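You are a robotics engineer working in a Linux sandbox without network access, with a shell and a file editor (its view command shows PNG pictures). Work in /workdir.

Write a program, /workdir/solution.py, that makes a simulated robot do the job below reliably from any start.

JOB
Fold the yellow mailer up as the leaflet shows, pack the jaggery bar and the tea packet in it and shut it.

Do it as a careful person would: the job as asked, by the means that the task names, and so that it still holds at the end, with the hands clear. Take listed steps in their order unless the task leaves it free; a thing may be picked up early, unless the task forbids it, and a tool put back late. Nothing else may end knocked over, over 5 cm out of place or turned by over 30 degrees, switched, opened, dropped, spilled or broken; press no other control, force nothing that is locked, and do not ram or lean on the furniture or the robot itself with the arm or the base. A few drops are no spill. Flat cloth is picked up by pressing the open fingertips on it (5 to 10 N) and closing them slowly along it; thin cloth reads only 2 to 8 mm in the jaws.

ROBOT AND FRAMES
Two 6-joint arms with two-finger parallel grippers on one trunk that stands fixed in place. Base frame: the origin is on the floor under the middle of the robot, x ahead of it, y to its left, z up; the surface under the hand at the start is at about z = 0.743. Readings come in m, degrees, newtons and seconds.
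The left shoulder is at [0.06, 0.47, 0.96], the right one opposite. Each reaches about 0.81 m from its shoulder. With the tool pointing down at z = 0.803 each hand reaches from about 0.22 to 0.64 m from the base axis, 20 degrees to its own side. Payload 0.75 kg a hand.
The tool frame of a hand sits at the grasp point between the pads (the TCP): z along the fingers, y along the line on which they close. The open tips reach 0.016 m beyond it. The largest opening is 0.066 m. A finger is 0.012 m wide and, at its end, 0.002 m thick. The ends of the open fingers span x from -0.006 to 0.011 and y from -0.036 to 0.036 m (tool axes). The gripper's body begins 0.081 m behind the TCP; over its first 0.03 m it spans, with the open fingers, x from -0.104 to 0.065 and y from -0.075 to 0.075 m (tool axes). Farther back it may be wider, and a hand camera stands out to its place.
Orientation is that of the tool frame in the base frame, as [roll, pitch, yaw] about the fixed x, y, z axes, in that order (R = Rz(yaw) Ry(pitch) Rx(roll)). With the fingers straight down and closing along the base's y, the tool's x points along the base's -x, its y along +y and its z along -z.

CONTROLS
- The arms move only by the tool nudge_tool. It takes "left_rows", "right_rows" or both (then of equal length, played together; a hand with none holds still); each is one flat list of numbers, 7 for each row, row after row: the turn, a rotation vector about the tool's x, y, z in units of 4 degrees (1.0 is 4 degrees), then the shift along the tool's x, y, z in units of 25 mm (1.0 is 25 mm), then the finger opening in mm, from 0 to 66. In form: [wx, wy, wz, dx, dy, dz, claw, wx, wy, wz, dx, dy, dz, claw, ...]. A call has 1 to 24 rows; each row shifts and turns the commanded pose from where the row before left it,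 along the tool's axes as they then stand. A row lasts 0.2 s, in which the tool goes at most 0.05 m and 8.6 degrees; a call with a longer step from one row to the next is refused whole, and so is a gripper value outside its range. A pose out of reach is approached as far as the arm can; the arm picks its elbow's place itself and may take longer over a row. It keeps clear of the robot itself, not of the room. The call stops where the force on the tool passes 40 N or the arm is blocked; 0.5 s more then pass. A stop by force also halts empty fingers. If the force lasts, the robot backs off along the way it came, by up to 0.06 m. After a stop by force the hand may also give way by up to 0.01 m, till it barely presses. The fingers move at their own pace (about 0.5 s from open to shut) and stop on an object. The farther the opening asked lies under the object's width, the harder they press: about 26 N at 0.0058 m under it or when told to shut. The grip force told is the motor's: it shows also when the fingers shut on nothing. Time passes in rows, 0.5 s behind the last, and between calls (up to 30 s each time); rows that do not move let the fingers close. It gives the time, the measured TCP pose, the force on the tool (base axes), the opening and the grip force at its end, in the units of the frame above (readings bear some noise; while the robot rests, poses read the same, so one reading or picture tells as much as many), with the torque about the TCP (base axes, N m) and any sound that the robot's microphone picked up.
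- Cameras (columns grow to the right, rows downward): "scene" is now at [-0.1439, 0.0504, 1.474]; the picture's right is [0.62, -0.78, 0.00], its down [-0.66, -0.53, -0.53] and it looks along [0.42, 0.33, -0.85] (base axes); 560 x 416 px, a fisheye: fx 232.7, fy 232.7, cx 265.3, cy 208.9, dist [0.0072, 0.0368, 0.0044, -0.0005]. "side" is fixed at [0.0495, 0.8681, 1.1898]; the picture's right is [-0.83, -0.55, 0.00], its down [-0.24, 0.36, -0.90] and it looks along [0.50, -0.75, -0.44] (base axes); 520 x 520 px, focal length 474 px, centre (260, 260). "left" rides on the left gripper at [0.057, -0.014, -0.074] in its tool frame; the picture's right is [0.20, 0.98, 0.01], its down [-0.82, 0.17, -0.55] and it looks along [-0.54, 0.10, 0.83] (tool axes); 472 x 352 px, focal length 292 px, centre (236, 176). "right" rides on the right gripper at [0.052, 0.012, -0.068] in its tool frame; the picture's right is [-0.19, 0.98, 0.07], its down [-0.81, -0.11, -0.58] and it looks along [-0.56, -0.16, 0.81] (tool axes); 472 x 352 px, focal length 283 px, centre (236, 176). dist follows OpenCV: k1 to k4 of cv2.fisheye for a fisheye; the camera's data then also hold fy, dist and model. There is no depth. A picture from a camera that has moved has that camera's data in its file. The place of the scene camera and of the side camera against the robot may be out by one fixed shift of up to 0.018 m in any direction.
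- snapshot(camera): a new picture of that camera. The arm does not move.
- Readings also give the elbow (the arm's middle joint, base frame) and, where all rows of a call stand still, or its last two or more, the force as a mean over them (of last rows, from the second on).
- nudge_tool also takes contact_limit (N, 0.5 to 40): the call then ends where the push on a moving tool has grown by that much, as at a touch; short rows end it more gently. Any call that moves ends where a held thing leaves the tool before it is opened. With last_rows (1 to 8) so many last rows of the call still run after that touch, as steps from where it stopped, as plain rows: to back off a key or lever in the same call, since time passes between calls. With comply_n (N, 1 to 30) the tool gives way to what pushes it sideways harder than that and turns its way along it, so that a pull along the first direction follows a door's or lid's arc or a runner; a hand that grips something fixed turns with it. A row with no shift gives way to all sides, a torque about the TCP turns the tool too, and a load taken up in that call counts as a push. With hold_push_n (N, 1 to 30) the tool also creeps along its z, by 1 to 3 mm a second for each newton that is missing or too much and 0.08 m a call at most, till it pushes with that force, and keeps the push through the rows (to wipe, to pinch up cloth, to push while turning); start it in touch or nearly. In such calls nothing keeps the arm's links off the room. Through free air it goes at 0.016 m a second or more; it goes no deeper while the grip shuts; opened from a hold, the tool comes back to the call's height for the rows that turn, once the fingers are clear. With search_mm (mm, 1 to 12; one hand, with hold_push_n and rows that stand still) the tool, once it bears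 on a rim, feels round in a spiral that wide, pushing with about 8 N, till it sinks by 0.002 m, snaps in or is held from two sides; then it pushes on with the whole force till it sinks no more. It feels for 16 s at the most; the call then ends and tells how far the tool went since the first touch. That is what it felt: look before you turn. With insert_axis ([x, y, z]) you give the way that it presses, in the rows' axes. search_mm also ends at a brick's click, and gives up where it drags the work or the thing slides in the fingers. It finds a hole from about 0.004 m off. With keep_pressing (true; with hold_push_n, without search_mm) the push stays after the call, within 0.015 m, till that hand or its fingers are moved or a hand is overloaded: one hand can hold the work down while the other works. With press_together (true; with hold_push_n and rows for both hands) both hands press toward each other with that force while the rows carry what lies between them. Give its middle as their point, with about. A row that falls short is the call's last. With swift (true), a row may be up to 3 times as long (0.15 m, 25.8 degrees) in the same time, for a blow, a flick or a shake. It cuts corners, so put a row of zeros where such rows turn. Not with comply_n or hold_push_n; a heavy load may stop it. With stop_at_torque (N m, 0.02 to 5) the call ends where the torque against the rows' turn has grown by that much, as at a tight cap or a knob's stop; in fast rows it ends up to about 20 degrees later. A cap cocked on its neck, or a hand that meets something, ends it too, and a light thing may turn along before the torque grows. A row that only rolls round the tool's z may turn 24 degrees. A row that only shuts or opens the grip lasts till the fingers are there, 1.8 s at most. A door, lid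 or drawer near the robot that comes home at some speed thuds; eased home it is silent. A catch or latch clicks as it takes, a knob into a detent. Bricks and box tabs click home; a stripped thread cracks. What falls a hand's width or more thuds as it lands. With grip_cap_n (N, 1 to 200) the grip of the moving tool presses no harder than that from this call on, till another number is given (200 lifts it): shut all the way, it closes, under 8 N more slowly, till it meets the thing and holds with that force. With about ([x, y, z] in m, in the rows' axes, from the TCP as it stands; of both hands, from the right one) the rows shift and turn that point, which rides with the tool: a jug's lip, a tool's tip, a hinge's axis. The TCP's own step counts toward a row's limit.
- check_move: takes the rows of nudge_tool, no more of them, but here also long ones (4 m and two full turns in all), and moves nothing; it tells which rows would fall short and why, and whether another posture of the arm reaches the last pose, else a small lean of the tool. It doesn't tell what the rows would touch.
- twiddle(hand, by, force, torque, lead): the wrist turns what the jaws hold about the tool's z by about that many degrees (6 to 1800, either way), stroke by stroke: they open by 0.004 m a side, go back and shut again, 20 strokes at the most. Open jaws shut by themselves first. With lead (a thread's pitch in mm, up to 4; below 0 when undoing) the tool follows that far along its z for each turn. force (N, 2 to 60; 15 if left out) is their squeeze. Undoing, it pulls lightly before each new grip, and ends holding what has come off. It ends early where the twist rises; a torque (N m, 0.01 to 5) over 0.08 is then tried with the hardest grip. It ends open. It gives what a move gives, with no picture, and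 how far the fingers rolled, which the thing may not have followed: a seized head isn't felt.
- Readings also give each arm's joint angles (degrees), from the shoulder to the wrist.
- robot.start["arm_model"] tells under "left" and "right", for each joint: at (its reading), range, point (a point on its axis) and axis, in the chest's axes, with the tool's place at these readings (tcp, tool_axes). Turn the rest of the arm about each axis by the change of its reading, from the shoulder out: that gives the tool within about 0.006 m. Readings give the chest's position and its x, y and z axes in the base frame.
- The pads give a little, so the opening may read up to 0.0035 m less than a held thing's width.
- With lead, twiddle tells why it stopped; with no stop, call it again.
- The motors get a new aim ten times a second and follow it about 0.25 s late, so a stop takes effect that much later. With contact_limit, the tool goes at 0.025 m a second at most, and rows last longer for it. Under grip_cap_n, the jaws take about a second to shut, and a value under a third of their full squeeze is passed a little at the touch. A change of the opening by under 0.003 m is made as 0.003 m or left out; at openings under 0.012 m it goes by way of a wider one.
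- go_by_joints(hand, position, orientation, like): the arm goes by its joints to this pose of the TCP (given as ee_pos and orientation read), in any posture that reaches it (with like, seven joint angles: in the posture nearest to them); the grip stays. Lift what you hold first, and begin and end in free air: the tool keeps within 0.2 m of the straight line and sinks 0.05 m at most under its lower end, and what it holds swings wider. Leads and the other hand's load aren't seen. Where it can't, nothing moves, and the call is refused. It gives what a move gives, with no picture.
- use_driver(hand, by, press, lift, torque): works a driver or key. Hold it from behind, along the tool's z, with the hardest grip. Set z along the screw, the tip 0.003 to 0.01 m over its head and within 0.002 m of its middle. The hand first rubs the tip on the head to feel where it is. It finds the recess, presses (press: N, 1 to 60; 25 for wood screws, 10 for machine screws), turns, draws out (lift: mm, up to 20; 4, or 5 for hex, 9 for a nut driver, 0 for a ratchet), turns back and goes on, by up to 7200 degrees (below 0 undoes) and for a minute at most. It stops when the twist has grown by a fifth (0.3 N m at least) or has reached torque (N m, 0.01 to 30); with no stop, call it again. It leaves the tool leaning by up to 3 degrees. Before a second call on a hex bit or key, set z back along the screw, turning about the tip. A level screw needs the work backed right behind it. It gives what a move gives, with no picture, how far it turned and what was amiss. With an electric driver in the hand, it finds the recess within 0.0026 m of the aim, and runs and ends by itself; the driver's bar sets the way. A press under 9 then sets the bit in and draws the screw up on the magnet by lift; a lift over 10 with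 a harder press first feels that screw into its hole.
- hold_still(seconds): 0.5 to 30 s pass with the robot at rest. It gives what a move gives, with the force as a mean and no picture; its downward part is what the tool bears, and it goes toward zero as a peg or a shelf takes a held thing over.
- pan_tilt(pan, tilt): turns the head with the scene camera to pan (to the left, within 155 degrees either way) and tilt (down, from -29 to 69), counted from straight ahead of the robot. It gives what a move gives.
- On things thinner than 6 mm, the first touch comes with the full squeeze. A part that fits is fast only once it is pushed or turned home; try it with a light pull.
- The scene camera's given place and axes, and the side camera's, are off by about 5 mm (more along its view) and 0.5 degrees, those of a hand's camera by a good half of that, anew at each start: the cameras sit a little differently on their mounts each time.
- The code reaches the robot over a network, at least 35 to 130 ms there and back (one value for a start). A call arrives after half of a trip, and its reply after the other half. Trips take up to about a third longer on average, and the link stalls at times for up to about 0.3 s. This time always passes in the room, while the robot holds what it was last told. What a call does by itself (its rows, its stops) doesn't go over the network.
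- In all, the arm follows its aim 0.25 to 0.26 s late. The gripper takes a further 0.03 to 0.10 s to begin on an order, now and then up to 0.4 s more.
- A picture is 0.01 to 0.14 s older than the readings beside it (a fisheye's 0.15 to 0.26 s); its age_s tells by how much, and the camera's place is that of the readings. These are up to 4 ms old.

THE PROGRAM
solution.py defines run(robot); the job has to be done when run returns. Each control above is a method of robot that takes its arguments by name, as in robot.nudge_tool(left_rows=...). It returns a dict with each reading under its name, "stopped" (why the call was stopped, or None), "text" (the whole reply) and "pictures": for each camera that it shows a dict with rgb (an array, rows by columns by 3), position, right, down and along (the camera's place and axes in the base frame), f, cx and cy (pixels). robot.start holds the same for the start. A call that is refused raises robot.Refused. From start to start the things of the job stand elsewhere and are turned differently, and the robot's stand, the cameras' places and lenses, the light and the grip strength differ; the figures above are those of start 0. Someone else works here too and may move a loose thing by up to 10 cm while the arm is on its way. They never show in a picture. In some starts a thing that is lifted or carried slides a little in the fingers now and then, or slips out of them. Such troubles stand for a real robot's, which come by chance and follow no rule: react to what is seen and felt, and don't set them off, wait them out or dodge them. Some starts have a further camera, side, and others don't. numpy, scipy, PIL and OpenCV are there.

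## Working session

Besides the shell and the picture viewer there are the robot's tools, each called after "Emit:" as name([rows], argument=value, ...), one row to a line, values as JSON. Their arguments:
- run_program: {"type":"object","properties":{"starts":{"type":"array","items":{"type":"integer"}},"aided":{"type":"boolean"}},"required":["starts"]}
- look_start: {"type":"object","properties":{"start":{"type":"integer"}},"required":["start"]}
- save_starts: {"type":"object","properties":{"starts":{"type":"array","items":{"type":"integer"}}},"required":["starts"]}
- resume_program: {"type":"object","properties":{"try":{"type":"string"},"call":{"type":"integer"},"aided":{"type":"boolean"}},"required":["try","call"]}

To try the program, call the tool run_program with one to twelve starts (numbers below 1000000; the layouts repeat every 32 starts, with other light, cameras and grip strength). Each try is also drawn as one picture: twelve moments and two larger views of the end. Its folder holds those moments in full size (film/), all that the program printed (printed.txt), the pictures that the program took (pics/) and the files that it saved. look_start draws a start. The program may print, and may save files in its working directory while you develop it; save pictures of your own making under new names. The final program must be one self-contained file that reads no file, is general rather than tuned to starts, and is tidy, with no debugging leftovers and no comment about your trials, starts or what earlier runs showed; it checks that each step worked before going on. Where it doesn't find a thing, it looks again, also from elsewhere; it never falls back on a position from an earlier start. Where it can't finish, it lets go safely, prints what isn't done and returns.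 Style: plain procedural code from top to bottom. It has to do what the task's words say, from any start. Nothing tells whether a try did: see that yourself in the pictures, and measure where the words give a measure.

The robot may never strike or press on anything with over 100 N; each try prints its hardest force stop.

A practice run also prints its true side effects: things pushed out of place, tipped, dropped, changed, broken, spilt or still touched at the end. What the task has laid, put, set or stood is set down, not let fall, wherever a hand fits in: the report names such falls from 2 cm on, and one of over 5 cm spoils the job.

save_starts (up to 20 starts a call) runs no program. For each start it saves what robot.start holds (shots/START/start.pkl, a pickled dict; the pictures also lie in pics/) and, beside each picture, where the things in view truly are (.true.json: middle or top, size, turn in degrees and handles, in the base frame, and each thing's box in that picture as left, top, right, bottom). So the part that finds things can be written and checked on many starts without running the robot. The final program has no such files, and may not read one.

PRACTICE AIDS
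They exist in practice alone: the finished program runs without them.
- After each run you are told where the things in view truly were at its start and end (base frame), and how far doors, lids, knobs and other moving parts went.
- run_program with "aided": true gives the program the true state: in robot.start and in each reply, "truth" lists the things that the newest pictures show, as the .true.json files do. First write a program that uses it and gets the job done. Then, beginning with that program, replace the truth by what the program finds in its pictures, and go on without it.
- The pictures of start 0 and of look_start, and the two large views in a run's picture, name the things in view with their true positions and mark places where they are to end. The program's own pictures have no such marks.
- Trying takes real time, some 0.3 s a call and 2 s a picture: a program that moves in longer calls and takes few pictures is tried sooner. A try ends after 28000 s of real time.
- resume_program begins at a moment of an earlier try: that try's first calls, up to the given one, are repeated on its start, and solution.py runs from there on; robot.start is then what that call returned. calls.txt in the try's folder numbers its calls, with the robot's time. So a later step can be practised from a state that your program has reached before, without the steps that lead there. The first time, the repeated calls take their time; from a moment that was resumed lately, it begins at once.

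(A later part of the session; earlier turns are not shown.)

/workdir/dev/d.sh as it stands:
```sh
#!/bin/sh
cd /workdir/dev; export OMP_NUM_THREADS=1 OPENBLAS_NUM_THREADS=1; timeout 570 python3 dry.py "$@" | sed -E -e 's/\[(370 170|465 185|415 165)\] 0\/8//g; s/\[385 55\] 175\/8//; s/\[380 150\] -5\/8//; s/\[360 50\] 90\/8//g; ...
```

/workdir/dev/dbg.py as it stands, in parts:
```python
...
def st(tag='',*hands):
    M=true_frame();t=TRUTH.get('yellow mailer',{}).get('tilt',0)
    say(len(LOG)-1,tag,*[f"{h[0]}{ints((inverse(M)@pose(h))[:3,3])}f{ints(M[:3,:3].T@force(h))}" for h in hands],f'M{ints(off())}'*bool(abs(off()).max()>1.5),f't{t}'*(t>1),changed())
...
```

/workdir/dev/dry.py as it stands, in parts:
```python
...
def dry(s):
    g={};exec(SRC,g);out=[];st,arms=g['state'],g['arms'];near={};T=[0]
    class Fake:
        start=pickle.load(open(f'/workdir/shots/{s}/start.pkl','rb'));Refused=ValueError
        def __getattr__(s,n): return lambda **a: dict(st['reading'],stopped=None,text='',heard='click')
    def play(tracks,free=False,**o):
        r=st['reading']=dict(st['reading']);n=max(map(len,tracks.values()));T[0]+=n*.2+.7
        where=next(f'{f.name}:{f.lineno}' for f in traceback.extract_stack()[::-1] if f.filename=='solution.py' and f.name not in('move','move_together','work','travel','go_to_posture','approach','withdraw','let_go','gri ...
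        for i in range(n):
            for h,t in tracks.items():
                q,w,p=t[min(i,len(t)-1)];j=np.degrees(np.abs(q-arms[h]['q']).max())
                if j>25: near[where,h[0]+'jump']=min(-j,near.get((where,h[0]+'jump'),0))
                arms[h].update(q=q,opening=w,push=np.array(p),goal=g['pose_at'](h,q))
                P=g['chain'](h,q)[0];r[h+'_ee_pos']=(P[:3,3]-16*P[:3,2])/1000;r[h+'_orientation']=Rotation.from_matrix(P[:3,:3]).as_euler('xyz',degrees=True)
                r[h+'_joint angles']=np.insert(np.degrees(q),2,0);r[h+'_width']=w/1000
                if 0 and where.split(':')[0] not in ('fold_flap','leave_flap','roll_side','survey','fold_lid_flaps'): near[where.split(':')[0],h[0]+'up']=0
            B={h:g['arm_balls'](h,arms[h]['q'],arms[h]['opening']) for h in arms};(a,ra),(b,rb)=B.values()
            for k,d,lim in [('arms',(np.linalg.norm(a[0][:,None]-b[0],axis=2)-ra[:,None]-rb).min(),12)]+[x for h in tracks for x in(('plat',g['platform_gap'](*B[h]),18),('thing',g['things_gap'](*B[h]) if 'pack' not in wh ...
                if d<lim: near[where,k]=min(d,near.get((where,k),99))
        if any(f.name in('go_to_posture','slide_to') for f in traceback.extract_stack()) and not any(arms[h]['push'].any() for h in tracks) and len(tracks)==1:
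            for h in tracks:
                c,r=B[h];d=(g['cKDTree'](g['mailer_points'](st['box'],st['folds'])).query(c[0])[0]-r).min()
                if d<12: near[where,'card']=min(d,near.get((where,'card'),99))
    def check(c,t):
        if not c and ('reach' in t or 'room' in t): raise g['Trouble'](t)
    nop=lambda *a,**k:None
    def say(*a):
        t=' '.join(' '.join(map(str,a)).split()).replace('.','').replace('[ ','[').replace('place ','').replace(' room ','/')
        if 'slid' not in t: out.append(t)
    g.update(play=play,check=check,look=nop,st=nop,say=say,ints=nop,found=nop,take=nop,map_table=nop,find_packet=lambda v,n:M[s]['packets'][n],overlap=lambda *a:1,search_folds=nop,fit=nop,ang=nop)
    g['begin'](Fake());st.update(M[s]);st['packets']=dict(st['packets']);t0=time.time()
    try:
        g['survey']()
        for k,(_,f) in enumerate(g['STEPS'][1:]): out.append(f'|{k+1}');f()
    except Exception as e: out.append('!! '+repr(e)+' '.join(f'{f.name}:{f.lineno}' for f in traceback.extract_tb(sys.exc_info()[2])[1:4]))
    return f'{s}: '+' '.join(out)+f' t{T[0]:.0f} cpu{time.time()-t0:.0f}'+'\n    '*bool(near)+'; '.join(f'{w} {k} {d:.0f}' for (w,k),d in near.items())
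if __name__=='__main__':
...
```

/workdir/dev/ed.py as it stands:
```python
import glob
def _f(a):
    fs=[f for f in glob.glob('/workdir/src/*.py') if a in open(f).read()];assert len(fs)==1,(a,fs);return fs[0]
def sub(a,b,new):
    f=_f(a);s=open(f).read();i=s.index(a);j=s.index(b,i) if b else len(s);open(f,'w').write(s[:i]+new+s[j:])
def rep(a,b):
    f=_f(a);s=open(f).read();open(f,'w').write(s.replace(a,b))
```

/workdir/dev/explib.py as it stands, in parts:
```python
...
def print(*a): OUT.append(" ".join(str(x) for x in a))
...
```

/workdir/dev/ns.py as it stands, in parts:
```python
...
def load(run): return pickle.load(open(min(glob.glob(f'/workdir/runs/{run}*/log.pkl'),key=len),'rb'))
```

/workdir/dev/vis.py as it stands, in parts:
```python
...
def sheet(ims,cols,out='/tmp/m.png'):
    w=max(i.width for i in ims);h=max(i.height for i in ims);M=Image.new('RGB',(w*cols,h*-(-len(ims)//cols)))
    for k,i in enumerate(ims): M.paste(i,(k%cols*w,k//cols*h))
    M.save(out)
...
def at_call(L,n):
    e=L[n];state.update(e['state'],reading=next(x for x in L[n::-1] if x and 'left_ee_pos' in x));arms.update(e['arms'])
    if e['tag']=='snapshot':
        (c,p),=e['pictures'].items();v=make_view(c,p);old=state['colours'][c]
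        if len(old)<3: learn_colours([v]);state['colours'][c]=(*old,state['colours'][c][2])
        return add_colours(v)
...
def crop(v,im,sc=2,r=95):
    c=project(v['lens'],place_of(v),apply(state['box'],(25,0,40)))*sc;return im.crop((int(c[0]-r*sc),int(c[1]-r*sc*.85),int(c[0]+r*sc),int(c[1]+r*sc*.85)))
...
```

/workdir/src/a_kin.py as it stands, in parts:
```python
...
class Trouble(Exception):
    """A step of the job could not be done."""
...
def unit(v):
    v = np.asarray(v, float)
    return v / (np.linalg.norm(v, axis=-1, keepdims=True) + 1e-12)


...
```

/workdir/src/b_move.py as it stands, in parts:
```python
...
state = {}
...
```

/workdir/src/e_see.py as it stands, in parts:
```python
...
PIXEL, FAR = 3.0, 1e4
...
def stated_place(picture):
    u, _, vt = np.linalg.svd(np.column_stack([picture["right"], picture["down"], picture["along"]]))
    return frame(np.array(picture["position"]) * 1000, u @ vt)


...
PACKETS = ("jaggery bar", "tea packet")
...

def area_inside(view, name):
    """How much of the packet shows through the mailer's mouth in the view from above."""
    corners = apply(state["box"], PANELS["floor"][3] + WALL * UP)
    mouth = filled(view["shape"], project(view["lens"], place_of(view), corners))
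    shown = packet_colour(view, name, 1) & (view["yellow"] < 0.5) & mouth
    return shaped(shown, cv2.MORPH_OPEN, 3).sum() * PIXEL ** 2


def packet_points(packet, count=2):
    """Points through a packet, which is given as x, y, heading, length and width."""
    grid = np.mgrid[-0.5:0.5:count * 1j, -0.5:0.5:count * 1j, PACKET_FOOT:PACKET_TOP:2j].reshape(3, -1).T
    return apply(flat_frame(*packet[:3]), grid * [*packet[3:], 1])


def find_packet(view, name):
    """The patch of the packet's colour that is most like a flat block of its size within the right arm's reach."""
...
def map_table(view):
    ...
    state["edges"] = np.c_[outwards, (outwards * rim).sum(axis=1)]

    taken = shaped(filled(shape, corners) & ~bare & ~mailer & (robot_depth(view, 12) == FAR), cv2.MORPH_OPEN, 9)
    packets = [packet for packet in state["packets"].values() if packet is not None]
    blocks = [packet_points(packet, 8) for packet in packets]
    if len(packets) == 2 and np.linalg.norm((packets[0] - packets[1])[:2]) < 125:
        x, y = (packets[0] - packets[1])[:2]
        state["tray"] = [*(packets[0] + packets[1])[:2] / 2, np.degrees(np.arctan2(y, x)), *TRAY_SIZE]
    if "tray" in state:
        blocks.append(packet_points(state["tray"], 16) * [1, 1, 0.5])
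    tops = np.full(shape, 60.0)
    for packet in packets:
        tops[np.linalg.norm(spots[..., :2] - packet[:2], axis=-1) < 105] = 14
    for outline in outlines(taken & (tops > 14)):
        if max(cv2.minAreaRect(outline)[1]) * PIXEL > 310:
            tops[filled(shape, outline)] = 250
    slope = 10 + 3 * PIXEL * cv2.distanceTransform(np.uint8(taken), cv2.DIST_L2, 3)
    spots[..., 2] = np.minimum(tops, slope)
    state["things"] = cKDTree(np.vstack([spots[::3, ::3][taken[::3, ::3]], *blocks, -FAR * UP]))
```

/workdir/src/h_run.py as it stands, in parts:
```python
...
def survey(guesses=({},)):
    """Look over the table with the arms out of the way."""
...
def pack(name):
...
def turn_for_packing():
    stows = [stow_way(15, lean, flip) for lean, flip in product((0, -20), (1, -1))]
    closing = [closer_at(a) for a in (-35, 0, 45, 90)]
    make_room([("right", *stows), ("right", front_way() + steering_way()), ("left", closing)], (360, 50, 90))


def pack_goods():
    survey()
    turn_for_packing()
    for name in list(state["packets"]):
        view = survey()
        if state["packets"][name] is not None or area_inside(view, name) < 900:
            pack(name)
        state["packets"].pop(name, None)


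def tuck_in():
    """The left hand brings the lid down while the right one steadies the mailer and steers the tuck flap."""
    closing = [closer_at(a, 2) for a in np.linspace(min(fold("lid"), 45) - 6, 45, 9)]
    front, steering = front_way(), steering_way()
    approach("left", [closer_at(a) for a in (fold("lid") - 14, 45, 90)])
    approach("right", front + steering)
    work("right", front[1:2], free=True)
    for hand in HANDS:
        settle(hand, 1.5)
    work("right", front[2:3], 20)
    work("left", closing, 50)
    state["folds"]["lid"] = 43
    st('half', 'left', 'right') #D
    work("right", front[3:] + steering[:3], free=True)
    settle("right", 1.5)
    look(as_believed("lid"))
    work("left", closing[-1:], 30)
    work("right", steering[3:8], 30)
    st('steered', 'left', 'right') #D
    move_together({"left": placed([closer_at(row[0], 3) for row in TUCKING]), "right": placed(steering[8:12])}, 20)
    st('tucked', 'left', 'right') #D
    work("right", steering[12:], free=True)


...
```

View /workdir/runs/068_start190/film.png

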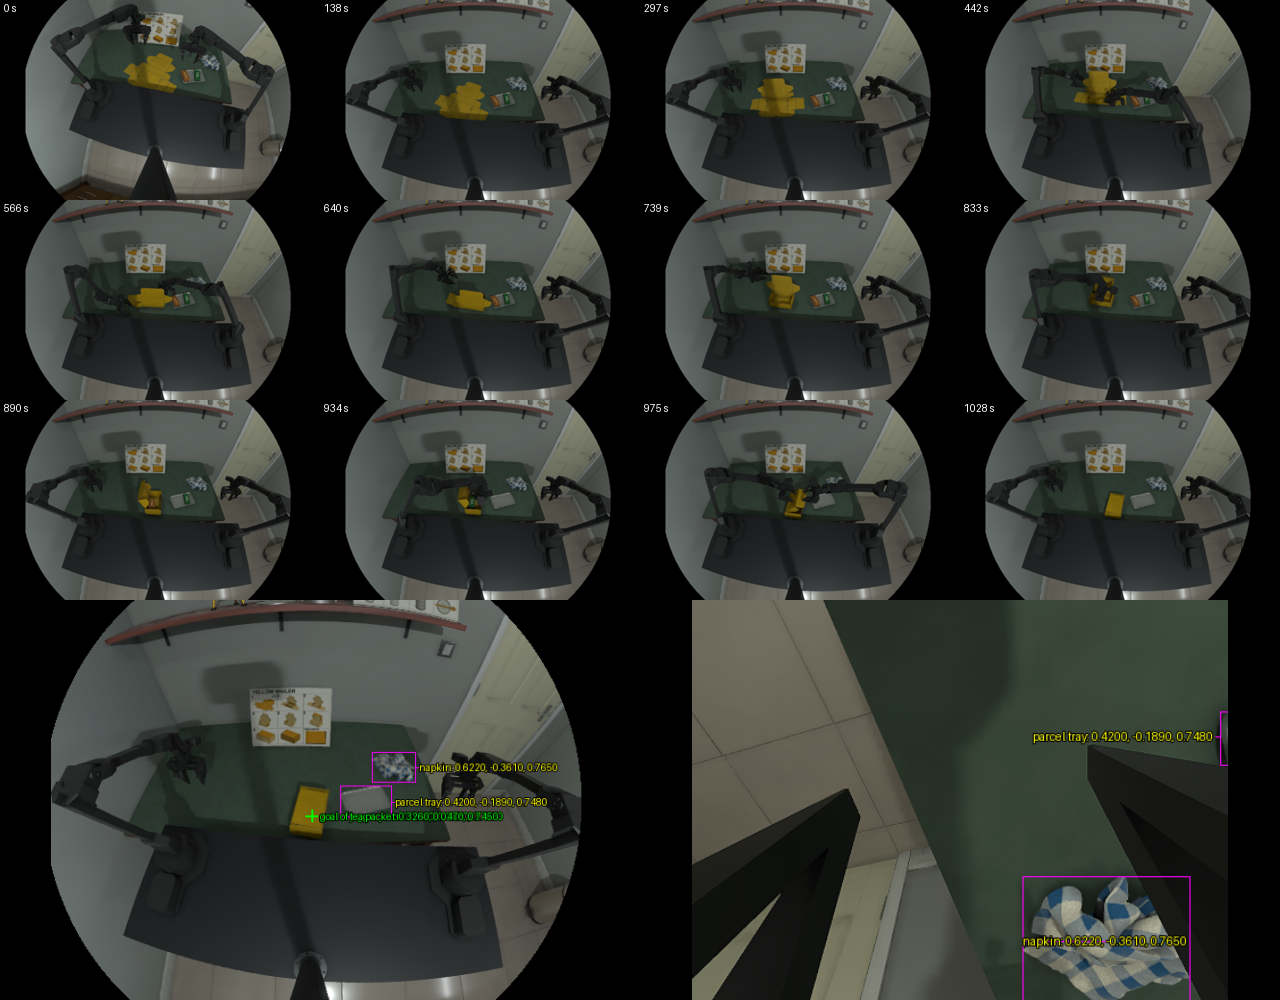

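```bash
cd /workdir/dev; python3 - <<'EOF'
from ed import *
rep('''    if "tray" in state:
        blocks.append(packet_points(state["tray"], 16) * [1, 1, 0.5])
    tops = np.full(shape, 60.0)
''','''    tops = np.full(shape, 60.0)
    if "tray" in state:
        blocks.append(packet_points(state["tray"], 16) * [1, 1, 0.5])
        tops[np.linalg.norm(spots[..., :2] - state["tray"][:2], axis=-1) < 130] = 14
''')
from vis import *
import pickle,glob
ims=[]
for f in sorted(glob.glob('/workdir/runs/068_start*/log.pkl')):
    L=pickle.load(open(f,'rb'))
    i=next(i for i,e in enumerate(L) if e['tag']=='snapshot');p=L[i]['pictures']['scene']
    t=next(x for e in L for x in e.get('truth',[]) if 'leaflet' in x['name'])
    T=stated_place(p);s=unit((np.array(t['centre'])*1000-T[:3,3])@T[:3,:3]);a=np.arccos(s[2]);uv=unit(s[:2])*a*np.polyval([*p['dist'][::-1],1],a*a)*p['f']+[p['cx'],p['cy']]
    ims.append(Image.fromarray(p['rgb']).crop((int(uv[0]-50),int(uv[1]-40),int(uv[0]+50),int(uv[1]+40))).resize((330,264),Image.BICUBIC))
sheet(ims,4)
EOF
```

```text
Traceback (most recent call last):
  File "<stdin>", line 16, in <module>
StopIteration
```

View /tmp/m.png

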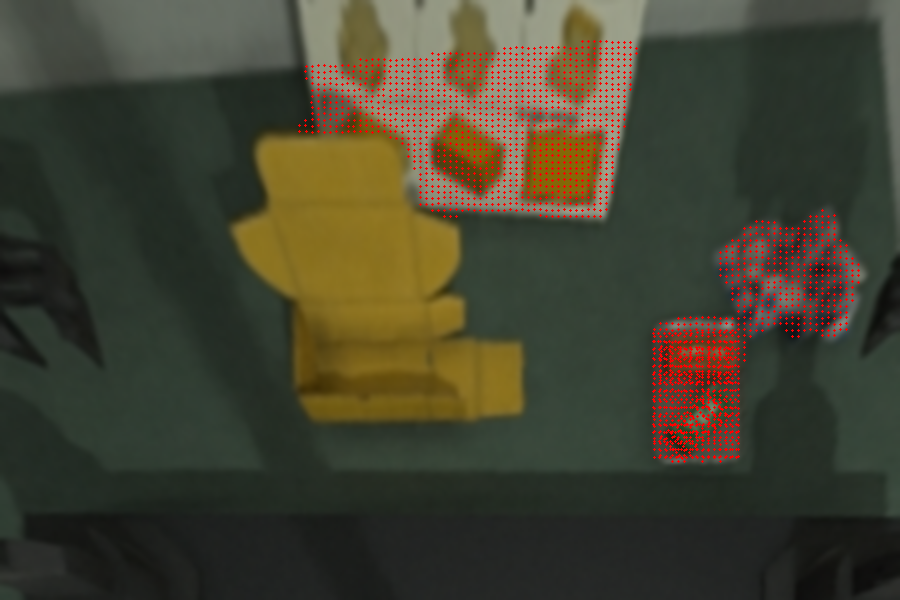

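```bash
cd /workdir/dev; python3 - <<'EOF'
from vis import *
import pickle,glob
ims=[]
for f in sorted(glob.glob('/workdir/runs/068_start*/log.pkl')):
    L=pickle.load(open(f,'rb'))
    i=next(i for i,e in enumerate(L) if e['tag']=='snapshot');p=L[i]['pictures']['scene']
    P=L[100]['state']['things'].data;c=P[P[:,2]>100].mean(0)*[1,1,0]+[0,0,741]
    T=stated_place(p);s=unit((c-T[:3,3])@T[:3,:3]);a=np.arccos(s[2]);uv=unit(s[:2])*a*np.polyval([*p['dist'][::-1],1],a*a)*p['f']+[p['cx'],p['cy']-12]
    if not np.isfinite(uv).all(): print(f);continue
    ims.append(Image.fromarray(p['rgb']).crop((int(uv[0]-55),int(uv[1]-44),int(uv[0]+55),int(uv[1]+44))).resize((330,264),Image.BICUBIC))
sheet(ims,4)
EOF
```

```text
(no output)
```

View /tmp/m.png

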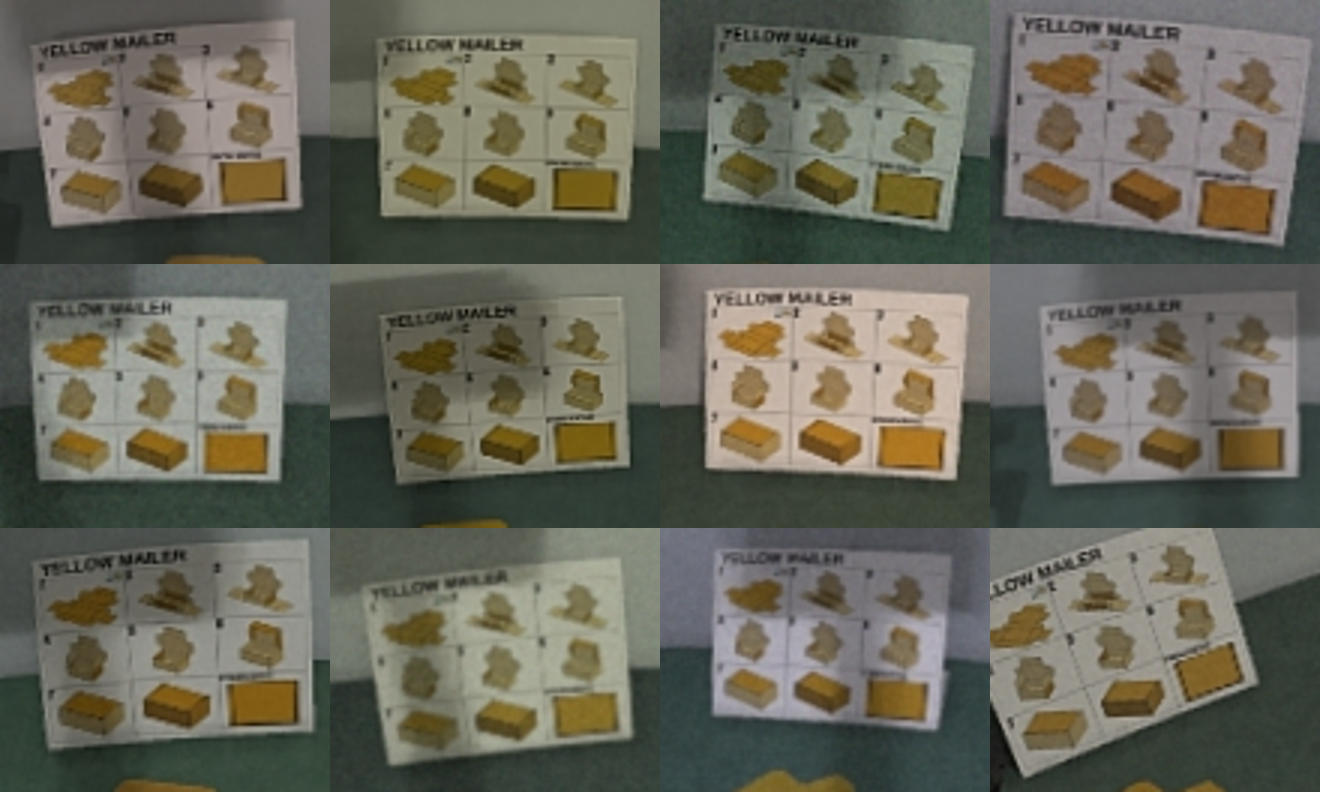

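```bash
cd /workdir/dev; python3 - <<'EOF'
from vis import *
import pickle,glob
for f in sorted(glob.glob('/workdir/runs/06[48]_start*/log.pkl')):
    L=pickle.load(open(f,'rb'));o=[]
    S=[i for i,e in enumerate(L) if e['tag']=='snapshot' and 'scene' in e['pictures']]
    a=[i for i in S if L[i]['state']['step']==6 and len(L[i]['state']['packets'])==2]
    b=[i for i in S if L[i]['state']['step']==6 and len(L[i]['state']['packets'])==1]
    c=[i for i in S if L[i]['state']['step']==7]
    if not c: continue
    for i in (a[-2],b[0],c[0]):
        v=at_call(L,i);o.append([int(area_inside(v,n)) for n in PACKETS]+[''.join(n[0] for n in PACKETS if find_packet(v,n) is not None)])
    print(f.split('/')[3][9:],*o)
EOF
```

```text
146 [0, 0, 'jt'] [4149, 0, 't'] [0, 3699, '']
147 [0, 0, 'jt'] [4077, 0, 't'] [0, 3150, '']
148 [0, 0, 'jt'] [3618, 0, 't'] [225, 3843, '']
149 [0, 0, 'jt'] [3717, 0, 't'] [0, 4347, '']
150 [0, 0, 'jt'] [5049, 0, 't'] [0, 2781, '']
151 [0, 0, 'jt'] [5418, 0, 't'] [171, 4977, '']
153 [0, 0, 'jt'] [5706, 0, 't'] [0, 4554, '']
154 [0, 0, 'jt'] [1125, 0, 't'] [0, 4176, '']
155 [0, 0, 'jt'] [3915, 0, 't'] [0, 3537, '']
157 [0, 0, 'jt'] [4248, 0, 't'] [0, 3348, '']
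160 [0, 0, 'jt'] [5562, 0, 't'] [0, 4329, '']
178 [0, 0, 'jt'] [2790, 0, 't'] [0, 5139, '']
180 [0, 0, 'jt'] [1476, 0, 't'] [0, 4221, '']
186 [0, 0, 'jt'] [4878, 0, 't'] [0, 3546, '']
189 [0, 0, 'jt'] [1710, 0, 't'] [0, 4554, '']
190 [0, 0, 'jt'] [5346, 0, 't'] [0, 4284, '']
192 [189, 0, 'jt'] [4968, 0, 't'] [0, 4239, '']
197 [0, 0, 'jt'] [4581, 0, 't'] [0, 4599, '']
200 [0, 0, 'jt'] [3141, 0, 't'] [0, 3033, '']
201 [0, 0, 'jt'] [5607, 0, 't'] [144, 3384, '']
202 [0, 0, 'jt'] [1773, 0, 't'] [0, 4140, '']
216 [0, 0, 'jt'] [3339, 0, 't'] [0, 3510, '']
220 [0, 0, 'jt'] [4032, 0, 't'] [0, 5499, '']
```

```bash
cd /workdir/dev; python3 - <<'EOF'
from ed import *
sub('def pack_goods():','def tuck_in():','''def pack_goods():
    survey()
    turn_for_packing()
    view = survey()
    for name in [name for name in PACKETS if name in state["packets"]]:
        if state["packets"][name] is None and shows_inside(view, name):
            del state["packets"][name]
            continue
        pack(name)
        view = survey()
        if not shows_inside(view, name) and find_packet(view, name) is not None:
            state["packets"][name] = None
            raise Trouble("the %s lies outside the mailer" % name)


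''')
rep('''def area_inside(view, name):
    """How much of the packet shows through the mailer's mouth in the view from above."""''','''def shows_inside(view, name):
    """Whether the packet shows through the mailer's mouth in the view from above."""''')
rep('.sum() * PIXEL ** 2','.sum() * PIXEL ** 2 > 700')
s=open('dry.py').read()
s=s.replace("overlap=lambda *a:1,","overlap=lambda *a:1,shows_inside=lambda v,n:n not in st['packets'],")
s=s.replace("        r=st['reading']=dict(st['reading']);","        REC.append((tracks,free,o));r=st['reading']=dict(st['reading']);")
s=s.replace("    g={};exec","    REC=[];g={};exec")
s=s.replace("    return f'{s}: '","    pickle.dump(REC,open(f'/tmp/rec/{s}.pkl','wb'))\n    return f'{s}: '")
open('dry.py','w').write(s)
EOF
mkdir -p /tmp/rec; rm -rf /workdir/bak/src_069pre /tmp/rec_old; cp -r ../src ../bak/src_069pre; ./d.sh 0 1 10 24 28 5 2>/dev/null; cp -r /tmp/rec /tmp/rec_old
```

```text
0: |1 [335 180] 0/8 |2 [455 255] -2/6 |3 [355 180] -7/8 |4 [375 120] 175/5 |5 |6 [360 80] 104/8 grasp 17 6 grasp 10 6 |7 [360 80] 104/8 lid 90 None t690 cpu64
1: |1 |2 |3 |4 |5 |6 grasp 0 7 grasp 0 7 |7 lid 90 None t695 cpu8
10: |1 [445 125] 35/8 tight 3 tight 3 |2 [480 170] 7/8 |3 [475 165] 0/8 |4 [400 110] 175/4 |5 [395 135] -5/8 |6 [375 80] 92/5 grasp 16 6 grasp 10 6 |7 [375 80] 92/5 lid 90 None t706 cpu43
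 pack:1836 plat 12; pack:1837 plat 12
24: |1 tight -11 |2 |3 |4 |5 |6 grasp 0 7 grasp 0 7 |7 lid 90 None t690 cpu16
28: |1 [355 170] 0/8 tight 3 |2 [460 230] -5/8 |3 [400 180] -7/8 |4 |5 |6 grasp 1 7 grasp 1 7 |7 lid 90 None t706 cpu40
5: |1 |2 |3 |4 |5 |6 grasp 0 7 grasp 0 7 |7 lid 90 None t686 cpu16
```

```bash
cd /workdir; wc -l src/*.py; ls dev bak
```

```text
  169 src/a_kin.py
  170 src/b_move.py
   77 src/c_model.py
  210 src/d_plan.py
  410 src/e_see.py
  265 src/f_ops.py
  211 src/g_job.py
  466 src/h_run.py
 1978 total
bak:
src_062
src_063
src_064
src_068
src_069pre
src_v2
src_v3

dev:
b.sh
build.py
cal.pkl
cal1.py
cal2.py
cal3.py
cal4.py
cal_s1.pkl
calib.pkl
col.py
d.sh
dbg.py
dry.py
e1.py
e2.py
e3.py
e3_053.py
e4.py
ed.py
evl.py
evp.py
explib.py
fing.py
flat.py
flat2.py
geo.py
harvest.py
kin.py
last.sh
lay.py
m.png
m.py
m2.png
m3.png
maps.pkl
mkmaps.py
mont.py
ns.py
o.sh
ov.py
rect.py
s2.py
s3.py
s4.py
servo.py
shape.py
t1.py
t2.py
t3.py
t4.py
t5.py
t6.py
tab.py
top.py
tr.py
util.py
vis.py
why.py
x.py
```

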